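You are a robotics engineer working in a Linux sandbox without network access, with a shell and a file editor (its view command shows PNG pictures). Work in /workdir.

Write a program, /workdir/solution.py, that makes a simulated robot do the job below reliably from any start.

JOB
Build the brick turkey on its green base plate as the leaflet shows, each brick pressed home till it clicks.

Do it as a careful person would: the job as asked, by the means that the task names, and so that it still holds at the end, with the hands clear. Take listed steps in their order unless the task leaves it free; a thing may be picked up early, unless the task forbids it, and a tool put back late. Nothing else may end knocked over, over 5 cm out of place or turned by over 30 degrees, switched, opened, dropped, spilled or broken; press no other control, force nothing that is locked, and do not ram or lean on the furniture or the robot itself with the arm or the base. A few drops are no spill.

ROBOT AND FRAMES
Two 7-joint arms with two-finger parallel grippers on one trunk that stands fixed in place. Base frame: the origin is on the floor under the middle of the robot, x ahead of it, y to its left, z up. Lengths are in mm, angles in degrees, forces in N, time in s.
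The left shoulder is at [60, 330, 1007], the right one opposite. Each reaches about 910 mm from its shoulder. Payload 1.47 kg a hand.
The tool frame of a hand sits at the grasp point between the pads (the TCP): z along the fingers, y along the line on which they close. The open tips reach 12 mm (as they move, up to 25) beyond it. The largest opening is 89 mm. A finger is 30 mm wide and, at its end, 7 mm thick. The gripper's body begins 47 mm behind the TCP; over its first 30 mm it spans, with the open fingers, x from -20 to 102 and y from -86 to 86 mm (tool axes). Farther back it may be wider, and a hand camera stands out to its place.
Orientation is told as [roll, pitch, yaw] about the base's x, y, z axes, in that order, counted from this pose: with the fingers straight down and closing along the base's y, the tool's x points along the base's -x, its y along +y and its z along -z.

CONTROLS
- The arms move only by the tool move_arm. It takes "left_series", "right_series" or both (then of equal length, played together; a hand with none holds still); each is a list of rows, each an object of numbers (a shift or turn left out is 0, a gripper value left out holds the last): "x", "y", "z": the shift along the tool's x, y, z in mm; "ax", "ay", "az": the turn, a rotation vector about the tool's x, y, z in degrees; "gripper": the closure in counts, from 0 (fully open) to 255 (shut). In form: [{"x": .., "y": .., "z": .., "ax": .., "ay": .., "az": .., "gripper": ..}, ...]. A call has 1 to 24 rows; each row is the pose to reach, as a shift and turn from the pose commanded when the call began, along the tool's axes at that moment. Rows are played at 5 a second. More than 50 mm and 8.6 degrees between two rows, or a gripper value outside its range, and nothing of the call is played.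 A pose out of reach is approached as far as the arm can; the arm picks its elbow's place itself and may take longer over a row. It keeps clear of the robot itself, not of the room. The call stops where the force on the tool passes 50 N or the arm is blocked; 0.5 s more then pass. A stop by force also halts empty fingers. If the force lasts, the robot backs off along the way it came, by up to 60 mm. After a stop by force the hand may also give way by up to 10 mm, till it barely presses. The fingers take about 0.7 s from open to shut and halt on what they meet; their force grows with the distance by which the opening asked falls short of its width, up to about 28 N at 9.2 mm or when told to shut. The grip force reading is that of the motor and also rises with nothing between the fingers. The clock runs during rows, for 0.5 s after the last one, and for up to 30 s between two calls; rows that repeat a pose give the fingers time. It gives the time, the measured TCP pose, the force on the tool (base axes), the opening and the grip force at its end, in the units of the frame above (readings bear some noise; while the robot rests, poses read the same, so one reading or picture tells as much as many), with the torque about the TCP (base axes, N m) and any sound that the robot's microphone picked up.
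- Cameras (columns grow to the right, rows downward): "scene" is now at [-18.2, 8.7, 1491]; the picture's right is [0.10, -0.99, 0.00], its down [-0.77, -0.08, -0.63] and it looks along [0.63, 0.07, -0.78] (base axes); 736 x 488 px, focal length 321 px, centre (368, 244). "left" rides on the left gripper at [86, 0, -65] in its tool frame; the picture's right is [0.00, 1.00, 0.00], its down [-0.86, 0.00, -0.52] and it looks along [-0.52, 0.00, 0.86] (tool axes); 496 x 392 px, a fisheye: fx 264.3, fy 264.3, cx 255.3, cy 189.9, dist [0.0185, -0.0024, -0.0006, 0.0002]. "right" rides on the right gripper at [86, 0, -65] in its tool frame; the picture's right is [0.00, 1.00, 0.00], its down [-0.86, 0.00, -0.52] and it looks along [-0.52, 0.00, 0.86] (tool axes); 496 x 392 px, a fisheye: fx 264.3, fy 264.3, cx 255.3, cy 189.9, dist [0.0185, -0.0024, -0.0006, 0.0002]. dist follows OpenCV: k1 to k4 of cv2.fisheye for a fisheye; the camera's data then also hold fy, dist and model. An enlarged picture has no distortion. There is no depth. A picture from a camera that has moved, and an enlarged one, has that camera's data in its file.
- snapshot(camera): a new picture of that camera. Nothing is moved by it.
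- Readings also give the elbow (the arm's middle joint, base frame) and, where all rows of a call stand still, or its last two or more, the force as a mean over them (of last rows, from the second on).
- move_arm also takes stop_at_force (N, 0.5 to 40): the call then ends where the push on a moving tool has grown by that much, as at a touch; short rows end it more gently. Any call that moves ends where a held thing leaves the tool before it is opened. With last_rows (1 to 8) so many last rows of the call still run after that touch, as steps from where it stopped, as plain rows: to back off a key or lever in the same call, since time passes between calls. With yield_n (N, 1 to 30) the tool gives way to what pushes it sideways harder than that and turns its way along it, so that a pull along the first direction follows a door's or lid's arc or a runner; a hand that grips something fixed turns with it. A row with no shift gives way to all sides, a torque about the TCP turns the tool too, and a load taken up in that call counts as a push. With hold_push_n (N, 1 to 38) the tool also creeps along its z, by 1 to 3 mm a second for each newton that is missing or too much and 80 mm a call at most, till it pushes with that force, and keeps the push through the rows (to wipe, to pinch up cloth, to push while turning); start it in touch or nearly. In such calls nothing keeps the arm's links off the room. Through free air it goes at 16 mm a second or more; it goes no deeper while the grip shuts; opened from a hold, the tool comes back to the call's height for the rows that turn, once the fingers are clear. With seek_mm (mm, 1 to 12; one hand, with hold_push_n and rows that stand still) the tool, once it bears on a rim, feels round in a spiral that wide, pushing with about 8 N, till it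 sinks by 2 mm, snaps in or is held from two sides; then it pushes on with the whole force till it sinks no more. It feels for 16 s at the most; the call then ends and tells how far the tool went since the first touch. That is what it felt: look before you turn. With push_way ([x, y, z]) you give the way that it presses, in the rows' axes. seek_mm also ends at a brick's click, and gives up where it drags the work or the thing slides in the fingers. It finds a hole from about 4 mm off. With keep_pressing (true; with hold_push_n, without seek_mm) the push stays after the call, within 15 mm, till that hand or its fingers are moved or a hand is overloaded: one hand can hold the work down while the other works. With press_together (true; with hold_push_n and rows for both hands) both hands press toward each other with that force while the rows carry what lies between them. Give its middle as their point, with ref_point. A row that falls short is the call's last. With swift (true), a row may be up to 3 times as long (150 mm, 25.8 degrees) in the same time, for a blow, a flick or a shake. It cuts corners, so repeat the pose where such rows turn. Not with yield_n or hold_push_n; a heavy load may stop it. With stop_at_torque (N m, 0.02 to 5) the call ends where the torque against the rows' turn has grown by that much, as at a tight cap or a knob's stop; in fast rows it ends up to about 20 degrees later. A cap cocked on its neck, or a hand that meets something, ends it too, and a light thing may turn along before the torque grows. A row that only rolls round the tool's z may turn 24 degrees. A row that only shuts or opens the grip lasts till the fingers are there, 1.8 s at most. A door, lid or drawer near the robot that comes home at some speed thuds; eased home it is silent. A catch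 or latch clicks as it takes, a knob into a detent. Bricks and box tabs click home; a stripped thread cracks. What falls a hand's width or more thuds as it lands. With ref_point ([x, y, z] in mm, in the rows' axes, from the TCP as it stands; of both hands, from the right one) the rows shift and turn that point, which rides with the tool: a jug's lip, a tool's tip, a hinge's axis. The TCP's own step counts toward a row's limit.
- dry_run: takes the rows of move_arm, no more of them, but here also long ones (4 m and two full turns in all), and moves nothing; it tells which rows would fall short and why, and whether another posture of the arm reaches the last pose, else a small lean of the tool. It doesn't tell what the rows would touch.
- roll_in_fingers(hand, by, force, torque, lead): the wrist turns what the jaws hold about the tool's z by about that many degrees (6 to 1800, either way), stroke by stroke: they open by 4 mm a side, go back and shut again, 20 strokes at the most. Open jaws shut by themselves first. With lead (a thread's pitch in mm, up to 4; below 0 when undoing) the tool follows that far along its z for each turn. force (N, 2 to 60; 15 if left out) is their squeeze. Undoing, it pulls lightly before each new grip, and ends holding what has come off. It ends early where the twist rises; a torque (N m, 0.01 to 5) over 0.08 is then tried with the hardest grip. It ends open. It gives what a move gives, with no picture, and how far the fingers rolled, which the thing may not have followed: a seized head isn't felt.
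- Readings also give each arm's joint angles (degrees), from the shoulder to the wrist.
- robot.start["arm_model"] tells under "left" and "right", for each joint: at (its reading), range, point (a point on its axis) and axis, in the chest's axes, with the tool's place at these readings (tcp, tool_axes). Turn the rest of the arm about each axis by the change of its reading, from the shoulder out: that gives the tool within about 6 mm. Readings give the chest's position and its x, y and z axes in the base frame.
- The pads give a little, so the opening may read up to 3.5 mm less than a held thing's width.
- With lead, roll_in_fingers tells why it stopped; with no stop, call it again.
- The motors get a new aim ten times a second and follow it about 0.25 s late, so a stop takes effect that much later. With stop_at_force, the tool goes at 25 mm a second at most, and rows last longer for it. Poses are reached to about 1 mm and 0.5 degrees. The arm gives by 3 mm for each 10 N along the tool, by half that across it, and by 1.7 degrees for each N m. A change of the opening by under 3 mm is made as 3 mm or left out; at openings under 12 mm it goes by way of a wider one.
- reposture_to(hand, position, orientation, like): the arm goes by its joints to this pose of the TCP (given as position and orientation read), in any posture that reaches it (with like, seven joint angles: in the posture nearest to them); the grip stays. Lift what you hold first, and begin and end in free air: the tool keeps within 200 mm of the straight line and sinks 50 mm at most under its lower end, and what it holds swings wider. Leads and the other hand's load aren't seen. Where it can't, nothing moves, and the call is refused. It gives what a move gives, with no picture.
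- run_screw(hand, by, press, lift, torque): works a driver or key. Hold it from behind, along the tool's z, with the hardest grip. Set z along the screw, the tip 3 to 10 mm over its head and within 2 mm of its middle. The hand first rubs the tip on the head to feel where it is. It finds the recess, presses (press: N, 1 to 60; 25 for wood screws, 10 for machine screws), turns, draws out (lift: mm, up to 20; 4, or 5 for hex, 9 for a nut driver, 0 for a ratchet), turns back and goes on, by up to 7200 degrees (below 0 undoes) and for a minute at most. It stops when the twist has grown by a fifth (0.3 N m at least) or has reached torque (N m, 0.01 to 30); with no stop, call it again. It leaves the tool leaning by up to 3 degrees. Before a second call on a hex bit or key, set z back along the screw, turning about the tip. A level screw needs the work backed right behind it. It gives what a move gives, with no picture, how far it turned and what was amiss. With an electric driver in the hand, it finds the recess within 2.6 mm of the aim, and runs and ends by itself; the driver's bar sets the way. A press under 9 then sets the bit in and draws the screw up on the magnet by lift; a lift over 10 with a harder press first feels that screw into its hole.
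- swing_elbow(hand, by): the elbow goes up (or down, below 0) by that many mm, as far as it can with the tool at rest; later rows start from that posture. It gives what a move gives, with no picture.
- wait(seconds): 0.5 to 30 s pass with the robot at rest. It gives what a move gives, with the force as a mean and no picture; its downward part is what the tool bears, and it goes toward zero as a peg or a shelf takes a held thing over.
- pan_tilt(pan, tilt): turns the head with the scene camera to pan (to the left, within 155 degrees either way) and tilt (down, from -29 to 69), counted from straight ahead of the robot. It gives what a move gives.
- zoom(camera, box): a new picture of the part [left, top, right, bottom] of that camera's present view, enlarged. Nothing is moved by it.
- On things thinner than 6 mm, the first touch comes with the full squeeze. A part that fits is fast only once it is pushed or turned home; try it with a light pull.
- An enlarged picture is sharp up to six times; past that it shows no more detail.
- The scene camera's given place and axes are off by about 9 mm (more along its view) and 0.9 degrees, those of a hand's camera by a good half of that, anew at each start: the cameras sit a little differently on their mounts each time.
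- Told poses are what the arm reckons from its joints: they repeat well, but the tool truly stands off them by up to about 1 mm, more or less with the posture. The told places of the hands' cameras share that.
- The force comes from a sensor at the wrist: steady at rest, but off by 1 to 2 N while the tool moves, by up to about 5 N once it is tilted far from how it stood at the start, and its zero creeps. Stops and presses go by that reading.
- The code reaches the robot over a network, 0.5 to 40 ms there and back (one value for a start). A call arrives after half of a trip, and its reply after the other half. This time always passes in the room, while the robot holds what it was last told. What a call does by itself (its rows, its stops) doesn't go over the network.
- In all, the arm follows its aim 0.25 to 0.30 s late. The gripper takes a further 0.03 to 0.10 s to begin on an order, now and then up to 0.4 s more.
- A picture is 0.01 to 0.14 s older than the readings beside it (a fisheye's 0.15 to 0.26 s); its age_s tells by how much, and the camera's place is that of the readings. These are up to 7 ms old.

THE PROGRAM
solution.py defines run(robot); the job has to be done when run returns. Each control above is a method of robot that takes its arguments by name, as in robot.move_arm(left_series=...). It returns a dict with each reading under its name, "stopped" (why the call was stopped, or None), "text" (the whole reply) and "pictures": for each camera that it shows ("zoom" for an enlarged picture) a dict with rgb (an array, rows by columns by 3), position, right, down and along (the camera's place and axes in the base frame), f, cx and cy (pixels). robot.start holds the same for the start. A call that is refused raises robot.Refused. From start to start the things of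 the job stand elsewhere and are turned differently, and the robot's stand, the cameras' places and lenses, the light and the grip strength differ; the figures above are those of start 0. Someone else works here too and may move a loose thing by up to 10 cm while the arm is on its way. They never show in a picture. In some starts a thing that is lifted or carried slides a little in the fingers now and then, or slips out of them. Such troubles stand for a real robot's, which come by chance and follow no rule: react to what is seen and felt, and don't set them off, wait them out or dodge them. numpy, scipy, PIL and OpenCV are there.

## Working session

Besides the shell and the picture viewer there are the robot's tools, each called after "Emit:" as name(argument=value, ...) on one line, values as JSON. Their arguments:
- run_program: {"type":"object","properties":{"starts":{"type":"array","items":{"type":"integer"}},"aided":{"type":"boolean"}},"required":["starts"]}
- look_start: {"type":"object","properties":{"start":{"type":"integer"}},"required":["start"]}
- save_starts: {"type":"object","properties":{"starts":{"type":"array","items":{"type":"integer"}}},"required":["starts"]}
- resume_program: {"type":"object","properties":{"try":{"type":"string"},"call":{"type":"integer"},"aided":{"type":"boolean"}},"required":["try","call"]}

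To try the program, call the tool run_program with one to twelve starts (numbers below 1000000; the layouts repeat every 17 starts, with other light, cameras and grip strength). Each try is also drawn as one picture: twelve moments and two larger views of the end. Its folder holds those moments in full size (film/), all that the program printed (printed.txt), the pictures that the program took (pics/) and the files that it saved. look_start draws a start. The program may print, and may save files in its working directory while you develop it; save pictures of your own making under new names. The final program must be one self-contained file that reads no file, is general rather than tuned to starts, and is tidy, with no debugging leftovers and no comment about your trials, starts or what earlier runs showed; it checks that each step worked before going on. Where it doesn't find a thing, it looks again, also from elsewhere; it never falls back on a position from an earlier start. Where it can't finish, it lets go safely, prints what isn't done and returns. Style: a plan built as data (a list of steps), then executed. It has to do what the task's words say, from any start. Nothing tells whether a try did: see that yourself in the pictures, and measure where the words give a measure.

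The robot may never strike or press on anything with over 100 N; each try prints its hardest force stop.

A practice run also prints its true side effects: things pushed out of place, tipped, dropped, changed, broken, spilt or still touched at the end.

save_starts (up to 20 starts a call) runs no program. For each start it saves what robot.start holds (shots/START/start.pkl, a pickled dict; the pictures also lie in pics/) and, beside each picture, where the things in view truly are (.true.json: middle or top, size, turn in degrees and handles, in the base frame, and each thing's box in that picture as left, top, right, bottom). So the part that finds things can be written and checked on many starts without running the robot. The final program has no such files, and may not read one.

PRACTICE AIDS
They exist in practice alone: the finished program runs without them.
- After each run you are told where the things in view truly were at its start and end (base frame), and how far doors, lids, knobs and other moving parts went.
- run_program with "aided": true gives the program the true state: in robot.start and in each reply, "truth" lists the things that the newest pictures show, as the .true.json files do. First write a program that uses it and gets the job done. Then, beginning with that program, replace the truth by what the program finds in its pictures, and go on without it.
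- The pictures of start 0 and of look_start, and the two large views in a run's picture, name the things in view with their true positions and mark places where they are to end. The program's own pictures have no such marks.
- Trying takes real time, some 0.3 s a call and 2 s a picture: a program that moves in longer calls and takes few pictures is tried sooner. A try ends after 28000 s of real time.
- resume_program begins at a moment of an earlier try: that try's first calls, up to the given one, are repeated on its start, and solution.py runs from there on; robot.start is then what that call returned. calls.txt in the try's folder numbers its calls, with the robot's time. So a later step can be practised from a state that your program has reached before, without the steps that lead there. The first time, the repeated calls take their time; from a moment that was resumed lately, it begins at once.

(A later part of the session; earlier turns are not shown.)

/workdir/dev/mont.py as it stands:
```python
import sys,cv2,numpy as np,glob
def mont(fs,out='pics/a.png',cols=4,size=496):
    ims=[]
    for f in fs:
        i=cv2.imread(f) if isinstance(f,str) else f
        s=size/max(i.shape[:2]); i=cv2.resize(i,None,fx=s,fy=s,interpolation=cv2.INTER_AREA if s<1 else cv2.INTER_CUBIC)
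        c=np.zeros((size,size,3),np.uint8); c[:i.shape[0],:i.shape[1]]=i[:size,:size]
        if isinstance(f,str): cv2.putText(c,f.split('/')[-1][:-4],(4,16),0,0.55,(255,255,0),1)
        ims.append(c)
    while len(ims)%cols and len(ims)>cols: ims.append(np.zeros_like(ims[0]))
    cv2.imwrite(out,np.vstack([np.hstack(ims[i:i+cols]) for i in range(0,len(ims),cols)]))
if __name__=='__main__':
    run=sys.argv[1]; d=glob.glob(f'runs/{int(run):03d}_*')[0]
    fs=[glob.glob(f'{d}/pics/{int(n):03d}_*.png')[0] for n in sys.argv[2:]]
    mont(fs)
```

```bash
cd /workdir && cat src/55_grips.py src/60_build.py
```

```text
# ---------------------------------------------------------------- grips

TIP_HEIGHT, STUD_TIP_HEIGHT = 7.5, 1.2
LOOK_HEIGHT = 45.0


@dataclass
class Grip:
    """A way to hold a brick: the hand's pose in the brick's frame, and the width between the pads."""
    frame: np.ndarray
    width: float

    @classmethod
    def by_sides(cls, kind, turn, shift=(0, 0), lean=0):
        width = 2 * kind.half[int(turn % 180 == 0)]
        height = max(TIP_HEIGHT if kind.height >= BRICK_H else 0, 1.2 + 15 * abs(np.sin(np.radians(lean))))
        return cls(pose((*shift, height), turn) @ pose(tilt=(0, lean, 0)) @ pose(tip_length(width) * UP), width)

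    @classmethod
    def by_studs(cls, kind, turn, shift=(0, 0)):
        width = np.ptp(kind.studs[:, int(turn % 180 == 0)]) + 2 * STUD_R
        height = kind.height + STUD_TIP_HEIGHT + tip_length(width)
        return cls(pose((*(kind.studs.mean(axis=0) + shift), height), turn), width)


@dataclass
class Way:
    """A way to take a brick. frame is the brick's pose, or one that looks the same."""
    cost: float
    arm: Arm
    brick: Brick
    frame: np.ndarray
    grip: Grip
    opening: float


def grips_for(step):
    """The grips with which the step's brick can be put in its place. Thin plates are held by
    their studs, as the fingers have no room beside them."""
    shift = apply(pose(yaw=-step.turn), (*step.hand_shift, 0))[:2]
    grip = Grip.by_sides if step.kind.height >= BRICK_H else Grip.by_studs
    return [grip(step.kind, turn - step.turn, shift) for turn in step.hand_turns]


def grips_to_move(kind):
    """Grips that will do to carry a brick elsewhere, each with a cost."""
    thin = kind.height < BRICK_H
    turns = (0, 180) if kind.form == "slope" else (0, 90, 180, 270)
    grips = [(Grip.by_studs(kind, turn), 0 if thin else 300) for turn in (0, 90, 180, 270)]
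    for turn, shift, lean in product(turns, (0, -7, 7), (0, -12, 12, -22, 22)):
        grips.append((Grip.by_sides(kind, turn, shift * heading(turn), lean), 5 * (abs(shift) + abs(lean)) + 200 * thin))
    return grips


def symmetries(brick):
    return [brick.frame @ pose(yaw=turn) for turn in range(0, 360, brick.kind.period)]


# ---------------------------------------------------------------- building

EASY_RADIUS = 655.0
ATTEMPTS = 3
CLICK_FORCE = 28.0
ARM_STIFFNESS = 1.6
PRESS_SLANT = 0.22
ASIDE = 2.5
HAND_CAMERA_SPREAD = (6, 6, 10, 0.6, 0.6, 0.6)
SCENE_CAMERA_SPREAD = (8, 8, 10, 1, 1, 1)


def box_round(centre, reach):
    return np.asarray(centre) + np.array(list(product(*[(-r, r) for r in reach])))


class Builder:
    def __init__(self, robot):
        self.robot, self.bench = robot, Bench()
        self.arms = [Arm(robot, side, self.bench) for side in ("left", "right")]
        self.scene_correction = None
        self.todo = []

    # ------------------------------------------------------------ looking

    def scene_view(self, centre, reach):
        lens = self.robot.start["pictures"]["scene"]
        correction = np.eye(4) if self.scene_correction is None else self.scene_correction
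        points = centre + np.array([(reach[0], 0, 0), (-reach[0], 0, 0), (0, reach[1], 0), (0, -reach[1], 0)])
        return View(zoom(self.robot, "scene", lens, camera_frame(lens) @ correction, points), correction)

    def survey(self):
        """Finds the mat, the model and the bricks still to be used, with the arms out of the way."""
        bench = self.bench
        for arm in sorted(self.arms, key=lambda arm: -arm.read("position")[2]):
            arm.park()
        near = bench.find_mat(self.scene_view((600, 0, bench.level), (400, 800)))
        known = bench.base
        sighting = bench.find_model(self.scene_view(near, (130, 130)), near)
        if self.scene_correction is None and known is not None and any(arm.calibrated for arm in self.arms):
            if abs(wrapped(yaw_of(known) - yaw_of(sighting.frame))) > 90:
                known = known @ pose(yaw=180)
            self.scene_correction, base, _ = calibrate([sighting], known, [0.1] * 6, SCENE_CAMERA_SPREAD)
            bench.place_model(base)
            bench.find_mat(self.scene_view((600, 0, bench.level), (400, 800)))
        elif not any(arm.calibrated for arm in self.arms):
            bench.level = bench.base[2, 3]
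        middle = np.r_[bench.mat.mean(axis=0), bench.level]
        centres = [middle + [20, y, 8] for y in (-360, 0, 360)]
        charts = [Chart(self.scene_view(centre, (240, 260)), centre, (260, 260)) for centre in centres]
        bench.find_loose(charts, [step.kind for step in self.todo] if self.scene_correction is not None else [])

    def engage(self, arm):
        """Makes this the arm at work."""
        for other in self.arms:
            if other is not arm:
                other.park()
        if not arm.calibrated:
            self.calibrate_hand(arm)

    def calibrate_hand(self, arm):
        """Finds how the hand's camera sits, from three views of the model and a touch on its top."""
        bench, sightings = self.bench, []
        for inward, sideways, twist in ((30, -30, -90), (50, 0, 0), (30, 30, 90))[::arm.sign]:
            radius, azimuth = arm.polar(bench.base)[:2]
            arm.travel(arm.from_polar((min(radius, 710) - inward, azimuth + np.degrees(sideways / radius),
                                       bench.top + 95, twist, 0, 0, 0)), MAX_OPENING)
            sightings.append(self.sight_model(arm, 36, (10, 10, 10, 2, 2, 5)))
            bench.base = sightings[-1].frame
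        bench.base = pose(np.mean([s.frame[:3, 3] for s in sightings], axis=0), yaw_of(bench.base))
        self.touch_model(arm)
        level = arm.hand[2, 3] - tip_length(0) - (bench.top - bench.level)
        arm.move(raised(arm.hand, 50))
        correction, base, misfit = calibrate(sightings, pose((*bench.base[:2, 3], level), yaw_of(bench.base)),
                                             (20, 20, 0.01, 0.01, 0.01, 10), HAND_CAMERA_SPREAD)
        if misfit > 4:
            raise Setback("the views of the base plate disagree")
        arm.correction, arm.calibrated, bench.base, bench.level = correction, True, base, level

    def sight_model(self, arm, radius, spread, view=None, blinds=()):
        bench = self.bench
        view = view or arm.look(box_round(bench.base[:3, 3], (75, 75, 0)))
        guesses = turned(bench.base, (0, -4, 4) if radius > 10 else (0,))
        sighting = spot(view, bench.built, guesses, radius, spread, arm.blinds() + list(blinds))
        if sighting is None:
            raise Setback("the model isn't where it was")
        return sighting

    def touch_model(self, arm):
        """Sets the shut fingertips on the model's highest studs."""
        bench = self.bench
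        kind, place = max(bench.built, key=lambda part: part[1][2, 3] + part[0].height)
        top = apply(bench.base @ place, (*kind.studs.mean(axis=0), kind.height + STUD_H + tip_length(0)))
        radius, azimuth = arm.polar(pose(top))[:2]
        hand = arm.from_polar((min(radius, 705), azimuth, top[2], np.clip(arm.polar(arm.hand)[3], -90, 90), 0, 0, 0))
        arm.travel(raised(hand, 30), 0)
        if not arm.feel(raised(hand, -25), force=3, step=3):
            raise Setback("the fingers didn't meet the model")

    # ------------------------------------------------------------ choosing grips

    def pick_cost(self, arm, brick, frame, grip):
        """What it costs this arm to take the brick so, and the opening to come with; None if it can't."""
        hand = frame @ grip.frame
        if not (arm.reaches(hand) and arm.reaches(raised(hand, LOOK_HEIGHT))):
            return None
        for play, cost in ((12, 0), (7, 60)):
            opening = min(grip.width + play, MAX_OPENING)
            if self.bench.room(hand, opening, brick) > 2 and self.bench.room_to_clutter(hand, opening) > 8:
                twist = arm.polar(hand)[3]
                cost += abs(twist - arm.polar(arm.hand)[3]) + 4 * max(0, abs(twist) - 130)
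                return cost + 200 * arm.parked + 5 * max(0, 25 - arm.slack(hand)), opening
        return None

    def ways(self, step, bricks):
        """The ways to take one of the bricks straight to its place, best first."""
        ways = []
        for arm, grip in product(self.arms, grips_for(step)):
            goal = self.bench.base @ step.place @ grip.frame
            if not arm.reaches(goal):
                continue
            for brick in bricks:
                for frame in symmetries(brick):
                    if pick := self.pick_cost(arm, brick, frame, grip):
                        turn = abs(arm.polar(goal)[3] - arm.polar(frame @ grip.frame)[3])
                        ways.append(Way(pick[0] + turn, arm, brick, frame, grip, pick[1]))
        return sorted(ways, key=lambda way: way.cost)

    def ways_to_move(self, brick):
        ways = [Way(pick[0] + cost, arm, brick, brick.frame, grip, pick[1])
                for arm, (grip, cost) in product(self.arms, grips_to_move(brick.kind))
                if (pick := self.pick_cost(arm, brick, brick.frame, grip))]
        return sorted(ways, key=lambda way: way.cost)

    # ------------------------------------------------------------ taking and moving bricks

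    def pick(self, way):
        """Takes the brick, after a close look at how it lies."""
        arm, brick, frame, grip = way.arm, way.brick, way.frame, way.grip
        self.engage(arm)
        for _ in range(3):
            arm.travel(raised(frame @ grip.frame, LOOK_HEIGHT), way.opening)
            view = arm.look(box_round(brick.centre, (brick.kind.radius + 22,) * 2 + (12,)))
            guesses = turned(frame, (0, -8, 8)) + [pose(frame[:3, 3], yaw_of(frame))]
            sighting = spot(view, [(brick.kind, np.eye(4))], guesses, 20, (8, 8, 4, 6, 6, 10), arm.blinds())
            if sighting is None:
                raise Setback(f"the {brick.kind.name} isn't where it was")
            change, frame = difference(sighting.frame, frame), sighting.frame
            brick.frame = frame
            if norm(change[:3]) < 12 and norm(change[3:]) < 10:
                break
        if tilt_of(frame) < 3.5:
            frame = pose(frame[:3, 3], yaw_of(frame))
        hand = frame @ grip.frame
        above = hand @ pose((0, 0, 25))
        arm.move(above)
        if arm.feel(hand, step=5):
            raise Setback(f"the fingers met something beside the {brick.kind.name}")
        arm.settle(hand, 0.7)
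        if arm.grip(0) > grip.width + 3.5:
            arm.grip(way.opening)
            arm.move(raised(arm.hand, 1.5))
            arm.grip(0)
        if abs(arm.read("width") - grip.width) > 3.5:
            arm.grip(max(way.opening, arm.read("width") + 6))
            raise Setback(f"the fingers didn't close on the {brick.kind.name}")
        self.bench.loose.remove(brick)
        arm.held = Brick(brick.kind, inv(arm.hand) @ frame)

    def free_places(self, arm, near, keep_clear=()):
        """Places on the mat with room all round, the nearest first."""
        bench = self.bench
        low, high = bench.mat.min(axis=0), bench.mat.max(axis=0)
        places = np.mgrid[low[0]:high[0]:15, low[1]:high[1]:15].reshape(2, -1).T
        places = places[[bench.inside_mat(place) > 45 for place in places]]
        gaps = cdist(places, [bench.base[:2, 3], *keep_clear]).min(axis=1) - 95
        for brick in bench.loose:
            gaps = np.minimum(gaps, norm(places - brick.centre[:2], axis=1) - brick.kind.radius)
        cost = norm(places - near, axis=1) + 8 * (65 - gaps).clip(0) + 3 * (arm.radius(places) - 620).clip(0)
        return places[np.argsort(cost)][np.sort(cost) < cost.min() + 400]

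    def relocate(self, brick, step=None, keep_clear=()):
        """Carries a brick to a free place; given a step, to one from which that step can be done."""
        for way in self.ways_to_move(brick)[:6]:
            arm = way.arm
            for place, yaw in product(self.free_places(arm, brick.centre[:2], keep_clear)[:40], range(0, 360, 30)):
                frame = pose((*place, self.bench.level), yaw_of(brick.frame) + yaw)
                hand, moved = frame @ way.grip.frame, Brick(brick.kind, frame)
                if (arm.reaches(raised(hand, LOOK_HEIGHT)) and self.bench.room(hand, way.opening, brick) > 6
                        and self.bench.room_to_clutter(hand) > 20 and (not step or self.ways(step, [moved]))):
                    self.pick(way)
                    self.set_down(arm, frame)
                    return True
        return False

    def set_down(self, arm, frame):
        """Puts the held brick on the mat in this pose."""
        hand = frame @ inv(arm.held.frame)
        arm.travel(raised(hand, 20))
        arm.feel(raised(hand, -6), force=3, step=3)
        brick, arm.held = Brick(arm.held.kind, frame), None
        self.bench.loose.append(brick)
        arm.grip(min(arm.read("width") + 10, MAX_OPENING))
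        arm.move(raised(arm.hand, LOOK_HEIGHT))

    # ------------------------------------------------------------ bringing the model near

    def suits(self, places, margin=0):
        """Whether both arms can build on the plate at these places."""
        clear = cdist(places, self.bench.clutter).min(axis=1, initial=np.inf) > 125 + margin
        return clear & np.all([arm.radius(places) < EASY_RADIUS - margin for arm in self.arms], axis=0)

    def bring_near(self):
        """Slides the model over the mat to where both arms work at ease, clearing its way first."""
        bench = self.bench
        here = bench.base[:2, 3]
        if self.suits(here[None])[0]:
            return
        low, high = bench.mat.min(axis=0), bench.mat.max(axis=0)
        sites = np.mgrid[low[0]:high[0]:10, low[1]:high[1]:10].reshape(2, -1).T
        sites = [site for site in sites[self.suits(sites, 15)] if bench.inside_mat(site) > 75]

        def in_the_way(site):
            corners = apply(bench.base, BASE.body.corners)
            swept = Solid(np.r_[corners - 30 * UP, corners + np.r_[site - here, 60], corners + 60 * UP,
                                corners + np.r_[site - here, -30]])
            return [b for b in bench.loose if swept.distance(apply(b.frame, b.kind.points)).min() < 15]

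        site = min(sites, key=lambda site: norm(site - here) + 100 * len(in_the_way(site)))
        for brick in in_the_way(site):
            self.relocate(brick, keep_clear=np.linspace(here, site, 5))
        arm = min(self.arms, key=lambda arm: arm.radius(here))
        self.engage(arm)
        self.touch_model(arm)
        start = arm.hand
        arm.play(line(start, pose((*(site - here), 0)) @ start, 6), hold_push_n=8)
        bench.base = pose((*(arm.hand - start)[:2, 3], 0)) @ bench.base
        arm.move(raised(arm.hand, 60), MAX_OPENING)
        sighting = self.sight_model(arm, 30, (10, 10, 1, 0.5, 0.5, 10))
        bench.place_model(sighting.frame)

    # ------------------------------------------------------------ attaching a brick

    def measure(self, arm, step, guesses, radius):
        """Finds the step's brick and the model in one picture, and gives the brick's pose."""
        bench, kind = self.bench, step.kind
        around = box_round((bench.base @ step.place)[:3, 3], (55, 55, 0))
        view = arm.look(np.r_[around, apply(guesses[0], kind.hull)])
        brick = spot(view, [(kind, np.eye(4))], guesses, 8, (3, 3, 3, 3, 3, 3), arm.blinds())
        if brick is None:
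            raise Setback(f"the {kind.name} isn't where it should be")
        bench.base = self.sight_model(arm, radius, (5, 5, 1, 0.5, 0.5, 5), view, [(kind, brick.frame)]).frame
        return brick.frame

    def measure_held(self, arm, step, radius=4):
        """Measures the held brick, which may have slid or turned between the pads."""
        slides = [pose((0, 0, z), tilt=(0, turn, 0)) for z in (0, -3, 3, -7) for turn in (0, -7, 7, -15, 15)]
        middle = pose(arm.held.centre)
        guesses = [arm.hand @ middle @ slide @ inv(middle) @ arm.held.frame for slide in slides]
        frame = self.measure(arm, step, guesses, radius)
        arm.held.frame = inv(arm.hand) @ frame
        return frame

    def misplacement(self, step, frame):
        """How far the corners of a brick in this pose are from their places: (sideways, upward)."""
        corners = step.kind.body.corners
        offsets = apply(inv(self.bench.base @ step.place) @ frame, corners) - corners
        return norm(offsets[:, :2].mean(axis=0)), offsets[:, 2].mean()

    def over(self, arm, step, height, aside=0.0):
        """The hand's pose that has the held brick this high over its place."""
        offset = pose((*(aside * np.array(step.away)), height))
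        return self.bench.base @ offset @ step.place @ inv(arm.held.frame)

    def press(self, arm, force):
        """Goes down to a touch and pushes till the force is reached, slanting toward the shoulder,
        since the arm gives way outward. Returns whether a click was heard."""
        arm.feel(raised(arm.hand, -10), force=3, step=1.5)
        start = arm.hand
        inward = -heading(arm.polar(start)[1])
        goal = pose(np.r_[PRESS_SLANT * inward, -1] * (force / ARM_STIFFNESS + 9)) @ start
        arm.play(line(start, goal, 1.7), stop_at_force=force)
        return "click" in str(arm.readings.get("heard"))

    def attach(self, arm, step):
        """Sets the held brick on its studs, presses it home and lets go."""
        bench = self.bench
        clear = max(bench.top - (bench.base @ step.place)[2, 3], STUD_H) + 14
        arm.travel(self.over(arm, step, clear, ASIDE))
        self.measure_held(arm, step, 24)
        arm.move(self.over(arm, step, clear, ASIDE))
        if arm.feel(self.over(arm, step, STUD_H + 3, ASIDE), step=5):
            raise Setback(f"the {step.kind.name} met something on its way down")
        for _ in range(4):
            self.measure_held(arm, step)
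            arm.settle(self.over(arm, step, STUD_H + 2.5), 0.35, arm.held.frame[:3, 3])
            if self.press(arm, CLICK_FORCE):
                break
            sideways, upward = self.misplacement(step, self.measure_held(arm, step))
            if sideways < 1 and upward < STUD_H - 0.6:
                break
            arm.move(self.over(arm, step, STUD_H + 3))
        else:
            raise Setback(f"the {step.kind.name} doesn't go onto the studs")
        arm.held = None
        arm.grip(arm.read("width") + 8)
        self.confirm(arm, step, arm.hand)

    def confirm(self, arm, step, hand):
        """Looks whether the brick is home, and presses it with the fingertips for as long as it isn't."""
        for force in (CLICK_FORCE, CLICK_FORCE + 8, None):
            arm.move(raised(hand, 40))
            seat = self.bench.base @ step.place
            sideways, upward = self.misplacement(step, self.measure(arm, step, [seat, raised(seat, STUD_H)], 4))
            if sideways < 2 and upward < 1.6:
                self.bench.built.append((step.kind, step.place))
                return
            if sideways > 2 or force is None:
                raise Setback(f"the {step.kind.name} isn't home")
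            opening, tips = arm.read("width"), pose(hand[:3, 3], yaw_of(hand))
            tips[2, 3] = seat[2, 3] + step.kind.height + 2 * STUD_H + tip_length(0) + 4
            arm.grip(0)
            arm.move(tips)
            self.press(arm, force)
            arm.move(raised(hand, 40))
            arm.grip(opening)

    # ------------------------------------------------------------ the whole job

    def make_way(self, step, bricks):
        """Moves one of the bricks, or else a neighbour of theirs, so that it can be taken."""
        def distance(other):
            return min(norm(other.centre - brick.centre) for brick in bricks)

        neighbours = sorted((b for b in self.bench.loose if 0 < distance(b) < 110), key=distance)
        if not (any(self.relocate(b, step) for b in bricks) or any(self.relocate(b) for b in neighbours)):
            raise Setback(f"no {step.kind.name} can be taken")

    def do(self, step):
        self.bring_near()
        for _ in range(4):
            bricks = [brick for brick in self.bench.loose if brick.kind is step.kind]
            if not bricks:
                raise Setback(f"no {step.kind.name} is in view")
            if ways := self.ways(step, bricks):
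                self.pick(ways[0])
                return self.attach(ways[0].arm, step)
            self.make_way(step, bricks)
        raise Setback(f"no {step.kind.name} can be taken")

    def empty_hands(self):
        """Lifts the hands clear, and puts down what they still hold."""
        for arm in self.arms:
            if arm.parked:
                continue
            arm.play(line(arm.hand, raised(arm.hand, max(0, self.bench.cruise(arm.hand[:2, 3]) - arm.hand[2, 3]))))
            if arm.held and arm.read("width") > 5:
                place = self.free_places(arm, arm.hand[:2, 3])[0]
                hand = arm.from_polar((*arm.polar(pose((*place, 0)))[:3], 90, 0, 0, 0))
                self.set_down(arm, pose((*place, self.bench.level), yaw_of(hand @ arm.held.frame)))
            arm.held = None

    def get_bearings(self):
        self.empty_hands()
        self.survey()
        if self.scene_correction is None:
            self.engage(min(self.arms, key=lambda arm: arm.radius(self.bench.base[:3, 3])))
            self.survey()

    def build(self, plan):
        self.todo, setbacks, lost = list(plan), 0, True
        while self.todo and setbacks < ATTEMPTS:
            try:
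                if lost:
                    self.get_bearings()
                self.do(self.todo[0])
                self.todo.pop(0)
                setbacks, lost = 0, False
            except Setback as setback:
                print(f"{self.todo[0]}: {setback}")
                setbacks, lost = setbacks + 1, True
        with suppress(Setback):
            self.empty_hands()
        for arm in self.arms:
            with suppress(Setback):
                arm.park()
        print("Not done: " + ", ".join(map(str, self.todo)) if self.todo else "The turkey is built.")


def run(robot):
    Builder(robot).build(PLAN)
```

```bash
cd /workdir && cat dev/build.sh dev/x_log.py dev/x_press.py dev/lib.py dev/show.py; cat runs/015_start5/trace.txt | cut -c1-220 | head -150
```

```text
#!/bin/bash
# usage: build.sh [extra dev files appended]
cd /workdir; cat src/*.py "$@" > solution.py; python3 -m py_compile solution.py && wc -l solution.py


# ---- dev logging
import pickle, traceback, time
np.set_printoptions(suppress=True, linewidth=200, precision=2)
LOG=[]; OUT=open('trace.txt','w'); STATE=dict(clock=0,n=0,tag='')
def T(*a): print(f"[{STATE['clock']:.0f} #{STATE['n']}]",*a,file=OUT,flush=True)
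class Proxy:
    def __init__(s,r): s._r=r; s.start=r.start; s.Refused=r.Refused
    def __getattr__(s,k):
        f=getattr(s._r,k)
        def g(**kw):
            STATE['n']+=1
            r=f(**kw); STATE['clock']=r.get('clock',STATE['clock'])
            if r.get('truth'): STATE['truth']=r['truth']
            if k=='move_arm':
                h='left' if 'left_series' in kw else 'right'
                ex={a:b for a,b in r.items() if not a.startswith(('left','right','chest','head','stopped')) and a not in('text','truth','pictures','clock')}
                T('   move',h[0],len(kw[h+'_series']),{a:b for a,b in kw.items() if 'series' not in a} or '',r[h+'_position'],r[h+'_orientation'],'F',r[h+'_ft_force'],'w',r[h+'_width'],r[h+'_grasp_force'],(r['stopped'] or '')[:150],ex or '')
            return r
        return g
def wrap(cls,name,after=None,before=None):
    f=getattr(cls,name)
    def g(self,*a,**k):
        if before: before(self,*a,**k)
        try: r=f(self,*a,**k)
        except Setback as e:
            if not hasattr(e,'told'): e.told=1; T('SETBACK in',name,e); print(f"[{STATE['clock']:.0f} #{STATE['n']}]",end=' ')
            raise
        if after: after(self,r,*a,**k)
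        return r
    setattr(cls,name,g)
def ps(f): return f"{f[:3,3].round(1)} yaw {yaw_of(f):.1f} tilt {difference(f,pose(yaw=yaw_of(f)))[3:5].round(1)}"
def look_after(arm,view,points):
    b=arm.bench
    LOG.append(dict(n=STATE['n'],side=arm.side,rgb=view.rgb.astype(np.uint8),told=view.told,f=view.focal,c=view.centre,corr=arm.correction,hand=arm.hand,width=arm.read('width'),
        base=b.base.copy(),nbuilt=len(b.built),held=None if arm.held is None else (arm.held.kind.name,arm.held.frame.copy()),tag=STATE['tag'],truth=STATE.get('truth')))
wrap(Arm,'look',look_after)
_spot=spot
def spot(view,parts,guesses,*a,**k):
    s=_spot(view,parts,guesses,*a,**k); guess=guesses[0]
    if s is not None and LOG and LOG[-1]['n']==STATE['n']: LOG[-1].setdefault('spots',[]).append((parts[0][0].name,len(parts),s.frame,s.support,s.body_support))
    T('  spot',parts[0][0].name,len(parts),None if s is None else (f'{s.support:.2f} {s.body_support:.2f}',difference(s.frame,guess).round(1).tolist(),ps(s.frame)))
    return s
def tag(t):
    def f(self,*a,**k): STATE['tag']=t; T(t,*[x for x in a if isinstance(x,Step)])
    return f
wrap(Builder,'survey',lambda s,r,*a:[T('  base',ps(s.bench.base),'level',s.bench.level)]+[T('  loose',b.kind.name,ps(b.frame)) for b in s.bench.loose],tag('survey'))
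wrap(Builder,'calibrate_hand',lambda s,r,arm:T('  calibrated',arm.side,difference(arm.correction,np.eye(4)),ps(s.bench.base)),tag('calib'))
wrap(Builder,'pick',lambda s,r,w:T('  held',ps(w.arm.held.frame),w.arm.read('joint angles')),lambda s,w:(tag('pick')(s),T('  way',w.arm.side,w.brick.kind.name,ps(w.frame),'cost',round(w.cost),'opening',w.opening)))
wrap(Builder,'attach',lambda s,r,arm,step:T('  attached',arm.read('joint angles')),tag('attach'))
wrap(Builder,'relocate',None,tag('relocate')); wrap(Builder,'set_down',None,tag('set_down')); wrap(Builder,'touch_model',None,tag('touch')); wrap(Builder,'do',None,tag('do'))
def rel(s,arm,step): return difference(inv(s.bench.base)@arm.hand@arm.held.frame,step.place)
wrap(Builder,'measure',lambda s,r,arm,step,*a:T('  measured',difference(inv(s.bench.base)@r,step.place)) if arm.held is None else None)
wrap(Builder,'confirm',None,tag('confirm')); wrap(Builder,'empty_hands',None,tag('empty'))
wrap(Builder,'measure_held',lambda s,r,arm,step,*a:(STATE.update(step=step),T('  in hand',ps(arm.held.frame),'rel',rel(s,arm,step))))
_run=run
def run(robot):
    try: _run(Proxy(robot))
    except Exception: traceback.print_exc(file=OUT); print(traceback.format_exc()[-600:])
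    pickle.dump(LOG,open('log.pkl','wb')); OUT.close()

_press=Builder.press
def press(s,arm,force):
    step=STATE['step']
    if arm.held: T('  BEFORE rel by reading',rel(s,arm,step))
    r=_press(s,arm,force); T('  PRESSED click',r)
    if arm.held and r:
        STATE['tag']='clicked'
        with suppress(Setback): s.measure_held(arm,step)
    return r
Builder.press=press
import glob,pickle,sys,os
exec(''.join(open(f).read() for f in sorted(glob.glob('/workdir/src/*.py'))))
sys.path.insert(0,'/workdir/dev')
from mont import mont
NAMES={'green base plate':BASE,'orange two-by-four building plate':ORANGE_PLATE,'orange two-by-four brick':ORANGE_4,'brown two-by-four brick':BROWN_4,'brown two-by-two brick':BROWN_2,'red two-by-three brick':RED_3,'red two-by-two brick':RED_2,'yellow two-by-four brick':YELLOW_4,'yellow two-by-two sloped brick':YELLOW_SLOPE,'yellow two-by-three building plate':YELLOW_PLATE,'black round brick':BLACK_ROUND}
I4=np.eye(4); np.set_printoptions(suppress=True,linewidth=160)
def true_pose(t):
    k=NAMES[t['name']]; return k,pose(np.array(t['centre'])-[0,0,(k.height+STUD_H)/2] if t['tilt'] else [*t['centre'][:2],t['foot_top_z'][0]],t['yaw'])
def draw(view,items,z=2,img=None):
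    im=cv2.resize(view.rgb[:,:,::-1].clip(0,255).astype(np.uint8),None,fx=z,fy=z,interpolation=cv2.INTER_CUBIC) if img is None else img
    for o,f in items:
        for p in view.project(apply(f,o.points)):
            cv2.circle(im,tuple(np.round(((p+.5)*z-.5)*16).astype(int)),12,(255,255,0),-1,cv2.LINE_AA,4)
    return im
def load(s): return pickle.load(open(glob.glob(f'/workdir/runs/01[12]_start{s}/log.pkl')[0],'rb'))
def survey_set(s):
    L=load(s)
    if isinstance(L,dict): return L['full'],L['pics'],L['truth']
    return L[0]['pic'],[l['pic'] for l in L if l['tag']=='survey'],L[0]['truth']
import json
def pic(run,n):
    d=glob.glob(f'/workdir/runs/{run}*')[0]; f=glob.glob(f'{d}/pics/{n:03d}_*.png')[0]
    j=json.load(open(f[:-4]+'.json')); j={k:(np.array(v) if isinstance(v,list) else v) for k,v in j.items()}
    j['rgb']=cv2.imread(f)[:,:,::-1].copy(); return j
def logs(run): return pickle.load(open(glob.glob(f'/workdir/runs/{run}*')[0]+'/log.pkl','rb'))
def view_of(l):
    t=l['told']; return View(dict(right=t[:3,0],down=t[:3,1],along=t[:3,2],position=t[:3,3],f=l['f'],cx=l['c'][0]+.5,cy=l['c'][1]+.5,rgb=l['rgb']),l['corr'])
KN={k.name:k for k in NAMES.values()}
def built(n): return [(BASE,I4)]+[(s.kind,s.place) for s in PLAN[:n-1]]
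def blinds_of(l): return [(s,l['hand']) for s in hand_solids(round(l['width']))[2:]]
def wire(im,v,solid,f,z=2,col=(0,0,255)):
    h=cv2.convexHull(((v.project(apply(f,solid.corners))+.5)*z).clip(-4000,4000).astype(np.int32)); cv2.polylines(im,[h],True,col,1)
from lib import *
L=logs(sys.argv[1]); ims=[]
for n in sys.argv[2:]:
    raw=n.endswith('r'); l=[l for l in L if l['n']==int(n.rstrip('r'))][0]; v=view_of(l); items=[]
    if not raw:
        bl=blinds_of(l)
        if l['held']:
            k=KN[l['held'][0]]; f=l['hand']@l['held'][1]; items.append((Outline(v,[(k,I4)],f,bl),f)); bl=bl+[(k,f)]
        items.append((Outline(v,built(l['nbuilt']),l['base'],bl),l['base']))
    im=draw(v,items)
    if not raw:
        for s,f in blinds_of(l): wire(im,v,s,f)
    cv2.putText(im,f"{n} {l['tag']}",(8,30),0,1,(255,255,255),2); ims.append(im)
mont(ims,'/workdir/pics/a.png',cols=min(len(ims),int(os.environ.get('C',3))),size=int(os.environ.get('S',640)))
[0 #0] empty
[1 #1]    move l 1  [405.3, 222.9, 1090.2] [0.0, 0.0, 0.0] F [0.0, -0.3, -0.1] w 88.8 0.2  
[2 #2]    move r 1  [543.1, -254.0, 985.4] [0.0, 0.0, 0.0] F [0.1, 0.0, 0.0] w 88.8 0.1  
[2 #2] survey
[6 #3]    move l 20  [276.2, 489.7, 1006.2] [0.1, 0.0, 112.2] F [0.3, 0.2, -0.1] w 88.8 0.0  
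[7 #4]    move l 1  [260.2, 500.3, 999.3] [0.1, 0.0, 119.9] F [0.0, -0.1, 0.0] w 88.8 0.1  
[13 #6]    move r 20  [336.1, -481.7, 996.5] [-0.1, 0.0, -92.0] F [-0.1, 0.4, 0.0] w 88.8 0.1  
[14 #7]    move r 6  [259.8, -500.1, 1000.0] [0.1, -0.1, -120.1] F [0.2, -0.2, 0.3] w 88.8 0.1  
[19 #10]   spot green base plate 1 ('0.91 0.92', [5.3, 0.8, -3.5, -0.4, -0.2, 8.5], '[509.3 -49.2 746.5] yaw 8.5 tilt [-0.4 -0.2]')
[19 #13]   base [509.3 -49.2 746.5] yaw 8.5 tilt [-0.4 -0.2] level 746.4796712293198
[19 #13] calib
[26 #14]    move r 17  [468.1, -41.9, 852.8] [0.0, 0.3, -54.8] F [-0.2, 0.2, -0.1] w 88.8 0.0  
[27 #16]   spot green base plate 1 ('0.79 0.69', [5.2, 3.6, -0.7, -0.0, 0.6, -0.9], '[514.4 -45.5 745.8] yaw 7.6 tilt [-0.5  0.3]')
[31 #17]    move r 12  [471.8, -70.6, 852.1] [-0.1, 0.1, -147.9] F [0.0, 0.0, -0.1] w 88.8 0.1  
[32 #19]   spot green base plate 1 ('0.80 0.94', [-0.9, 6.2, 0.5, 0.9, -0.1, -0.0], '[513.5 -39.4 746.3] yaw 7.6 tilt [0.4 0.2]')
[35 #20]    move r 12  [503.2, -79.8, 851.7] [0.2, 0.3, 119.5] F [0.2, 0.2, -0.2] w 88.8 0.2  
[36 #22]   spot green base plate 1 ('0.80 0.96', [5.9, 1.2, -0.0, -0.2, -0.7, -0.0], '[519.5 -38.2 746.3] yaw 7.6 tilt [ 0.2 -0.5]')
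[36 #22] touch
[38 #23]    move r 4  [516.0, -41.2, 811.4] [0.0, 0.0, 122.6] F [0.0, 0.4, 0.4] w 0.0 21.7  
[41 #24]    move r 19 {'stop_at_force': 3} [516.8, -40.6, 782.8] [0.0, 0.0, 122.6] F [0.1, 0.1, 0.4] w 0.0 21.5 stopped in row 12 (right hand): the force on the tool changed by as much as was asked; the commanded pose no
[42 #25]    move r 2  [515.6, -41.2, 832.5] [0.0, -0.1, 122.7] F [0.0, 0.3, -0.7] w 0.0 21.8  
[42 #25]   calibrated right [ 1.89 -0.55 -2.37 -0.03  0.6  -0.14] [516.7 -41.5 748. ] yaw 8.1 tilt [-0. -0.]
[42 #25] survey
[46 #26]    move r 18  [257.5, -499.4, 999.5] [0.2, 0.3, -120.3] F [0.1, 0.4, -0.1] w 0.0 22.1  
[47 #29]   spot green base plate 1 ('0.91 0.92', [3.8, 1.1, -1.4, -0.4, -0.2, 8.5], '[509.8 -48.9 746.6] yaw 8.5 tilt [-0.4 -0.2]')
[47 #33]   base [516.7 -41.5 748. ] yaw 8.1 tilt [ 0. -0.] level 747.9999999999999
[47 #33]   loose brown 2x4 brick [ 359.6 -195.1  748.5] yaw 29.8 tilt [ 0.2 -0.9]
[47 #33]   loose brown 2x4 brick [ 420.1 -426.5  742.4] yaw 158.7 tilt [ 0.  -0.7]
[47 #33]   loose orange 2x4 brick [ 374.7 -285.2  748.2] yaw 74.5 tilt [ 0.  -0.3]
[47 #33]   loose yellow 2x4 brick [393.  351.4 748.4] yaw 89.7 tilt [ 0.6 -0.2]
[47 #33]   loose orange 2x4 brick [457.  208.4 748.2] yaw 88.4 tilt [ 0.2 -0.4]
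[47 #33]   loose brown 2x4 brick [ 481.6 -150.2  748.4] yaw 109.9 tilt [-0.6  0.6]
[47 #33]   loose red 2x3 brick [360.2 164.3 749.4] yaw 102.5 tilt [ 3.  -0.2]
[47 #33]   loose red 2x3 brick [ 498.6 -272.4  748.4] yaw 66.5 tilt [-0.7 -0.5]
[47 #33]   loose brown 2x2 brick [484.1  98.6 748.5] yaw 0.4 tilt [ 1. -1.]
[47 #33]   loose orange 2x4 plate [625.1 266.9 748.5] yaw 41.7 tilt [-0.8 -1.1]
[47 #33]   loose yellow 2x3 plate [519.9 448.7 742.5] yaw 34.7 tilt [ 1.1 -0. ]
[47 #33]   loose red 2x2 brick [531.7 353.4 748.2] yaw 9.9 tilt [ 0.2 -0.6]
[47 #33]   loose yellow sloped brick [346.   14.  748.6] yaw 124.0 tilt [-0.5 -1.4]
[47 #33]   loose yellow sloped brick [626.1 160.8 748.6] yaw -80.0 tilt [ 0.7 -1.8]
[47 #33]   loose black round brick [433.1  81.3 748.2] yaw 16.2 tilt [ 0.1 -0.9]
[47 #33] do step 2 (orange 2x4 plate)
[47 #33] pick
[47 #33]   way left orange 2x4 plate [625.1 266.9 748.5] yaw 41.7 tilt [-0.8 -1.1] cost 241 opening 37.4
[47 #33] calib
[59 #34]    move l 20  [474.8, -44.1, 853.1] [0.1, -0.3, 48.2] F [0.0, -0.4, -0.2] w 88.8 0.0  
[60 #36]   spot green base plate 1 ('0.84 0.95', [-2.1, -0.4, 2.2, 0.3, -0.3, 0.2], '[514.6 -41.9 750.2] yaw 8.3 tilt [ 0.3 -0.3]')
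[64 #37]    move l 12  [476.5, -10.8, 853.4] [0.1, -0.1, 140.7] F [-0.1, -0.2, -0.3] w 88.8 0.0  
[65 #39]   spot green base plate 1 ('0.81 0.94', [2.8, -0.8, 0.3, -0.2, 0.4, -0.0], '[517.4 -42.7 750.5] yaw 8.3 tilt [0.1 0.1]')
[68 #40]    move l 12  [511.5, -0.8, 854.0] [0.1, -0.2, -126.4] F [0.3, -0.1, 0.1] w 88.8 0.1  
[69 #42]   spot green base plate 1 ('0.72 0.63', [0.5, 2.7, 0.3, -0.2, 0.1, -0.0], '[517.8 -40.  750.7] yaw 8.3 tilt [-0.1  0.2]')
[69 #42] touch
[71 #43]    move l 4  [516.6, -41.4, 815.9] [0.2, 0.2, -129.0] F [-0.1, -0.1, 0.1] w 0.0 18.5  
[74 #44]    move l 19 {'stop_at_force': 3} [516.4, -41.6, 782.8] [0.1, 0.2, -129.5] F [0.2, -0.5, 0.0] w 0.0 18.5 stopped in row 14 (left hand): the force on the tool changed by as much as was asked; the commanded pose n
[75 #45]    move l 2  [516.5, -41.5, 833.2] [0.1, 0.2, -129.5] F [0.2, -0.4, 0.1] w 0.0 18.4  
[75 #45]   calibrated left [-0.01  0.91  3.18  0.19 -0.19  0.27] [516.  -41.3 748. ] yaw 8.0 tilt [0. 0.]
[80 #46]    move l 20  [599.8, 217.5, 829.5] [-1.1, 0.6, 73.3] F [-0.2, -0.6, -0.2] w 36.8 0.1  
[81 #47]    move l 6  [625.2, 267.5, 825.3] [-1.4, -0.3, 41.6] F [0.2, -0.3, -0.2] w 36.8 0.0  
[82 #49]   spot orange 2x4 plate 1 ('0.90 0.96', [0.5, -0.3, -1.5, 1.5, 0.8, -0.0], '[625.6 266.6 747. ] yaw 41.6 tilt [ 0.7 -0.3]')
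[83 #50]    move l 1  [625.1, 266.2, 804.9] [0.1, -0.1, 41.6] F [0.2, -0.1, -0.4] w 36.8 0.0  
[85 #51]    move l 6 {'stop_at_force': 5.0} [625.2, 266.6, 779.0] [0.1, 0.0, 41.6] F [0.4, -0.3, -0.3] w 36.8 0.0  
[86 #52]    move l 1  [625.5, 266.4, 779.7] [0.0, -0.2, 41.6] F [0.4, -0.2, 1.2] w 25.6 26.4  
[86 #52]   held [  0.1   0.1 -32.7] yaw 0.0 tilt [0.  0.2] [-17.4, 36.2, 26.9, 103.6, -22.3, 45.3, -117.5]
[86 #52] attach step 2 (orange 2x4 plate)
[90 #53]    move l 14  [520.2, -72.5, 805.8] [-0.2, 0.1, 8.0] F [0.4, -0.1, -0.2] w 25.6 26.8  
[91 #55]   spot orange 2x4 plate 1 ('0.88 0.95', [-0.6, 0.4, 1.3, 0.8, -0.3, 0.6], '[519.7 -72.1 774.5] yaw 8.6 tilt [ 0.5 -0. ]')
[91 #55]   spot green base plate 1 ('0.85 0.93', [0.2, -0.0, 0.2, -0.1, -0.3, -0.2], '[516.3 -41.3 748.2] yaw 7.8 tilt [-0.1 -0.3]')
[91 #55]   in hand [ -0.5   0.5 -31.6] yaw 0.6 tilt [ 0.7 -0.2] rel [-0.65  1.02 19.82  0.64  0.17  0.78]
[92 #56]    move l 1  [521.3, -73.5, 803.9] [-0.7, 0.2, 7.0] F [-0.2, -0.3, 0.4] w 25.6 26.8  
[93 #57]    move l 3 {'stop_at_force': 5.0} [521.1, -73.1, 794.0] [-0.8, -0.3, 7.5] F [0.1, -0.1, -0.1] w 25.6 27.1  
[94 #59]   spot orange 2x4 plate 1 ('0.86 0.89', [0.2, 0.4, 0.2, 0.2, -0.2, -0.0], '[520.9 -72.7 762.6] yaw 8.1 tilt [ 0.2 -0.7]')
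[94 #59]   spot green base plate 1 ('0.85 0.92', [-0.1, 0.2, -0.1, 0.1, 0.1, 0.0], '[516.1 -41.2 748.1] yaw 7.9 tilt [ 0.  -0.2]')
[94 #59]   in hand [ -0.4   1.  -31.6] yaw 0.6 tilt [ 0.9 -0.4] rel [ 0.51  0.12  8.04  0.07 -0.49  0.24]
[95 #60]    move l 1  [521.2, -72.9, 792.7] [-0.7, 0.2, 7.0] F [0.3, -0.4, 0.0] w 25.6 26.9  
[96 #61]    move l 1  [519.8, -72.7, 792.5] [-1.2, 0.3, 7.5] F [-0.1, 0.0, 0.2] w 25.6 26.9  
[96 #62]    move l 1  [521.6, -73.9, 792.9] [-0.7, 0.1, 7.0] F [0.2, -0.3, 0.0] w 25.6 26.8  
[97 #63]    move l 1  [520.6, -73.8, 792.7] [-0.7, 0.1, 7.5] F [0.1, 0.0, -0.1] w 25.6 27.6  
[98 #64]    move l 1  [520.5, -72.3, 792.7] [-1.2, 0.3, 7.0] F [0.1, -0.4, 0.3] w 25.6 27.1  
[98 #64]   BEFORE rel by reading [-0.39  0.89  6.55 -0.33  0.11 -0.26]
[99 #65]    move l 7 {'stop_at_force': 3} [521.7, -73.3, 789.3] [-1.2, 0.2, 7.0] F [0.0, -0.1, -0.1] w 25.6 27.2 stopped in row 6 (left hand): the force on the tool changed by as much as was asked; the commanded pose now
[103 #66]    move l 16 {'stop_at_force': 28.0} [521.6, -72.7, 785.9] [-1.6, 0.0, 7.2] F [0.0, 0.3, 1.3] w 25.6 26.8 stopped in row 15 (left hand): the force on the tool changed by as much as was asked; the commanded pose
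[103 #66]   PRESSED click False
[104 #68]   spot orange 2x4 plate 1 ('0.87 0.90', [0.1, -0.4, 0.8, 0.3, 0.1, -0.3], '[521.4 -73.  755. ] yaw 7.5 tilt [-0.4 -0.4]')
[104 #68]   spot green base plate 1 ('0.85 0.93', [0.4, -0.1, 1.0, 0.4, 0.4, -0.4], '[516.5 -41.2 749.1] yaw 7.5 tilt [0.5 0.2]')
[104 #68]   in hand [ -0.3   0.7 -31.1] yaw 0.3 tilt [ 0.7 -0.5] rel [ 0.69 -0.08 -0.15 -0.9  -0.5   0.  ]
[106 #69]    move l 1  [521.6, -72.2, 785.6] [-1.1, 0.2, 7.2] F [0.4, -0.1, -0.2] w 33.5 0.0  
[106 #69] confirm step 2 (orange 2x4 plate)
[106 #70]    move l 1  [521.5, -72.0, 825.2] [-1.1, 0.2, 7.2] F [-0.2, 0.3, -0.5] w 33.5 0.0  
[107 #72]   spot orange 2x4 plate 1 ('0.91 0.98', [-0.4, 3.8, -1.1, -1.0, -0.9, 0.4], '[520.2 -69.2 754.1] yaw 7.9 tilt [-0.5 -0.7]')
[107 #72]   spot green base plate 1 ('0.86 0.88', [-1.1, 3.7, -1.1, -0.4, -0.4, 0.3], '[515.3 -37.6 748. ] yaw 7.8 tilt [ 0.  -0.2]')
[107 #72]   measured [ 0.59  0.01 -0.3  -0.58 -0.48  0.07]
[107 #72]   attached [11.6, 42.2, 37.8, 90.2, -28.3, 57.0, -115.2]
[107 #72] do step 3 (brown 2x4 brick)
[107 #72] pick
[107 #72]   way left brown 2x4 brick [ 481.6 -150.2  748.4] yaw -70.1 tilt [-0.6  0.6] cost 88 opening 75.8
[110 #73]    move l 7  [481.9, -149.6, 821.2] [-0.4, 0.7, 19.8] F [0.1, 0.1, 0.3] w 75.1 0.0  
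[111 #75]   spot brown 2x4 brick 1 ('0.87 0.91', [0.2, 1.0, -0.9, 0.8, -0.8, 0.3], '[ 481.9 -149.2  747.5] yaw -69.9 tilt [ 0.2 -0.2]')
[111 #76]    move l 1  [481.9, -150.2, 800.1] [0.1, 0.0, 20.3] F [-0.2, -0.1, 0.6] w 75.1 0.0  
[113 #77]    move l 6 {'stop_at_force': 5.0} [481.5, -148.3, 774.7] [0.0, 0.1, 19.9] F [0.2, -0.5, 0.3] w 75.1 0.0  
[114 #78]    move l 1  [481.8, -149.2, 774.9] [0.0, 0.1, 19.9] F [0.2, -0.1, -0.2] w 75.1 0.0  
[115 #79]    move l 1  [481.8, -149.3, 774.9] [0.0, 0.1, 19.9] F [0.1, -0.1, -0.1] w 64.0 26.6  
[115 #79]   held [  0.1   0.1 -27.4] yaw -89.8 tilt [-0.  -0.1] [25.3, 51.0, 32.4, 81.6, -30.0, 56.1, -95.1]
[115 #79] attach step 3 (brown 2x4 brick)
[119 #80]    move l 15  [514.4, -35.6, 807.8] [-0.4, 0.2, 97.7] F [0.0, -0.4, 0.5] w 64.0 26.8  
[120 #82]   spot brown 2x4 brick 1 ('0.86 0.93', [-0.5, 1.2, -1.0, -0.3, 0.1, -0.6], '[514.  -34.4 779.4] yaw 7.3 tilt [-0.4 -0.3]')
[120 #82]   spot green base plate 2 ('0.88 0.96', [-0.2, -0.0, 0.0, -0.4, 0.0, 0.0], '[515.2 -37.6 748. ] yaw 7.9 tilt [-0.4 -0.2]')
[120 #82]   in hand [  0.9   0.9 -27. ] yaw -90.4 tilt [0.  0.3] rel [-0.72  3.09 25.05  0.05 -0.17 -0.52]
[121 #83]    move l 1  [515.5, -35.2, 806.2] [-0.3, 0.1, 98.2] F [0.1, 0.1, 0.1] w 64.0 26.4  
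[122 #84]    move l 4 {'stop_at_force': 5.0} [515.8, -35.9, 788.4] [0.1, 0.0, 98.2] F [0.1, -0.5, 0.1] w 64.0 26.4  
[123 #86]   spot brown 2x4 brick 1 ('0.81 0.88', [0.3, 0.4, 0.2, 0.2, 0.3, 0.0], '[515.  -34.8 761.6] yaw 7.9 tilt [-0.1  0.3]')
[123 #86]   spot green base plate 2 ('0.85 0.96', [0.1, 0.2, 0.0, 0.1, 0.0, -0.0], '[515.3 -37.4 748. ] yaw 7.8 tilt [-0.3 -0.1]')
[123 #86]   in hand [  1.1   0.6 -27. ] yaw -90.3 tilt [0.2 0. ] rel [0.1  2.55 7.24 0.31 0.45 0.03]
[124 #87]    move l 1  [515.9, -38.7, 788.8] [-0.2, 0.6, 98.1] F [0.4, 0.1, -0.3] w 64.0 27.2  
[125 #88]    move l 1  [516.1, -38.0, 787.6] [-0.4, 0.1, 98.7] F [0.1, 0.0, -0.3] w 64.0 27.3  
[126 #89]    move l 1  [516.1, -37.7, 787.4] [-0.2, 0.6, 97.9] F [-0.4, 0.0, 0.1] w 64.0 27.1  
[127 #90]    move l 1  [516.0, -38.7, 788.7] [-0.4, 0.1, 98.4] F [0.0, -0.5, -0.1] w 64.0 27.2  
[127 #91]    move l 1  [515.1, -37.7, 788.3] [-0.3, 0.6, 97.9] F [0.4, 0.0, 0.1] w 63.6 26.3  
[127 #91]   BEFORE rel by reading [-0.71  0.5   6.92 -0.29 -0.05 -0.27]
[129 #92]    move l 7 {'stop_at_force': 3} [515.9, -38.5, 787.1] [-0.3, 0.6, 97.8] F [0.4, -0.3, -0.3] w 63.6 26.9 stopped in row 4 (left hand): the force on the tool changed by as much as was asked; the commanded pose n
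[132 #93]    move l 16 {'stop_at_force': 28.0} [514.8, -38.9, 783.1] [-0.4, 0.7, 97.6] F [-0.3, -0.2, 0.9] w 63.6 27.0 stopped in row 16 (left hand): the force on the tool changed by as much as was asked; the commanded p
[132 #93]   PRESSED click False
[133 #95]   spot brown 2x4 brick 1 ('0.76 0.83', [-1.4, 2.0, 2.6, 1.8, 1.0, 1.1], '[512.9 -36.2 758.7] yaw 8.3 tilt [1.1 0.7]')
[133 #95]   spot green base plate 2 ('0.86 0.95', [-0.5, -0.1, 0.1, -0.1, -0.0, 0.1], '[514.9 -37.5 748.1] yaw 7.9 tilt [-0.4 -0.1]')
[133 #95]   in hand [  2.    1.  -24.8] yaw -89.8 tilt [ 0.6 -1.8] rel [-1.74  1.5   4.21  1.58  0.64  0.39]
[134 #96]    move l 1  [515.7, -38.7, 786.4] [-0.7, 1.8, 97.6] F [0.3, -0.1, 0.0] w 63.6 27.1  
[135 #98]   spot brown 2x4 brick 1 ('0.79 0.84', [0.6, -0.3, 0.1, -0.1, -0.2, -0.4], '[515.5 -37.8 761.7] yaw 7.5 tilt [-0.1 -0.3]')
[135 #98]   spot green base plate 2 ('0.85 0.95', [0.6, -0.2, -0.2, -0.0, -0.0, -0.2], '[515.4 -37.7 747.9] yaw 7.7 tilt [-0.4 -0.2]')
[135 #98]   in hand [  1.7   0.1 -24.6] yaw -90.2 tilt [ 0.4 -1.6] rel [ 0.09 -0.23  7.39  0.24 -0.2  -0.28]
[135 #98]   BEFORE rel by reading [ 0.09 -0.23  7.39  0.24 -0.2  -0.28]
[137 #99]    move l 7 {'stop_at_force': 3} [516.0, -39.2, 784.8] [-0.7, 1.8, 97.6] F [0.3, 0.1, 0.0] w 63.6 26.6 stopped in row 4 (left hand): the force on the tool changed by as much as was asked; the commanded pose now
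[140 #100]    move l 16 {'stop_at_force': 28.0} [515.0, -39.2, 780.0] [-0.8, 2.1, 97.6] F [0.4, 0.1, 0.2] w 63.6 26.3 stopped in row 16 (left hand): the force on the tool changed by as much as was asked; the commanded po
[140 #100]   PRESSED click False
[142 #102]   spot brown 2x4 brick 1 ('0.64 0.54', [-2.0, 0.1, 0.0, 0.1, 0.2, 0.2], '[513.1 -38.3 755.4] yaw 7.7 tilt [-0.3 -0.2]')
[142 #102]   spot green base plate 2 ('0.84 0.95', [-2.2, -0.8, 0.2, 0.1, 0.0, -0.4], '[513.2 -38.5 748.1] yaw 7.4 tilt [-0.3 -0.1]')
[142 #102]   in hand [  1.6   0.9 -24.2] yaw -89.9 tilt [ 0.6 -1.8] rel [-0.09  0.2   0.94 -0.05 -0.1   0.33]
[143 #103]    move l 1  [513.6, -39.9, 779.7] [-0.8, 2.1, 97.5] F [0.0, -0.2, 0.1] w 71.6 0.0  
[143 #103] confirm step 3 (brown 2x4 brick)
[144 #104]    move l 1  [513.9, -39.4, 819.9] [-0.9, 2.1, 97.6] F [0.3, 0.1, 0.3] w 71.6 0.1  
[145 #106]   spot brown 2x4 brick 1 ('0.84 0.76', [0.3, 0.1, 1.1, 0.0, -0.4, 0.1], '[513.5 -38.3 755.6] yaw 7.5 tilt [-0.3 -0.5]')
[145 #106]   spot green base plate 2 ('0.88 0.95', [0.2, 0.1, 0.1, 0.1, -0.0, 0.0], '[513.5 -38.4 748.2] yaw 7.4 tilt [-0.1 -0.2]')
[145 #106]   measured [ 0.05  0.08  0.94 -0.16 -0.36  0.1 ]
[145 #106]   attached [20.3, 32.2, 21.5, 101.1, -14.2, 47.3, -34.4]
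[145 #106] do step 3 (brown 2x4 brick)
[145 #106] pick
[145 #106]   way left brown 2x4 brick [ 359.6 -195.1  748.5] yaw 29.8 tilt [ 0.2 -0.9] cost 89 opening 75.8
[147 #107]    move l 10  [359.1, -194.8, 820.6] [-0.6, 0.2, 119.7] F [0.4, -0.3, 0.1] w 75.7 0.1  
[148 #109]   spot brown 2x4 brick 1 ('0.81 0.79', [-0.6, 1.5, -1.0, 0.5, 1.0, -0.6], '[ 358.9 -193.6  747.5] yaw 29.2 tilt [0.7 0.1]')
[149 #110]    move l 1  [359.1, -193.9, 800.0] [-0.2, 0.0, 119.2] F [0.4, -0.1, 0.0] w 75.7 0.1  
[151 #111]    move l 6 {'stop_at_force': 5.0} [359.0, -193.2, 774.6] [-0.2, 0.0, 119.2] F [0.0, 0.1, 0.2] w 75.7 0.0  
[153 #112]    move l 1  [358.2, -193.5, 775.0] [-0.2, 0.0, 119.3] F [0.3, -0.3, 0.1] w 63.6 26.6  
```

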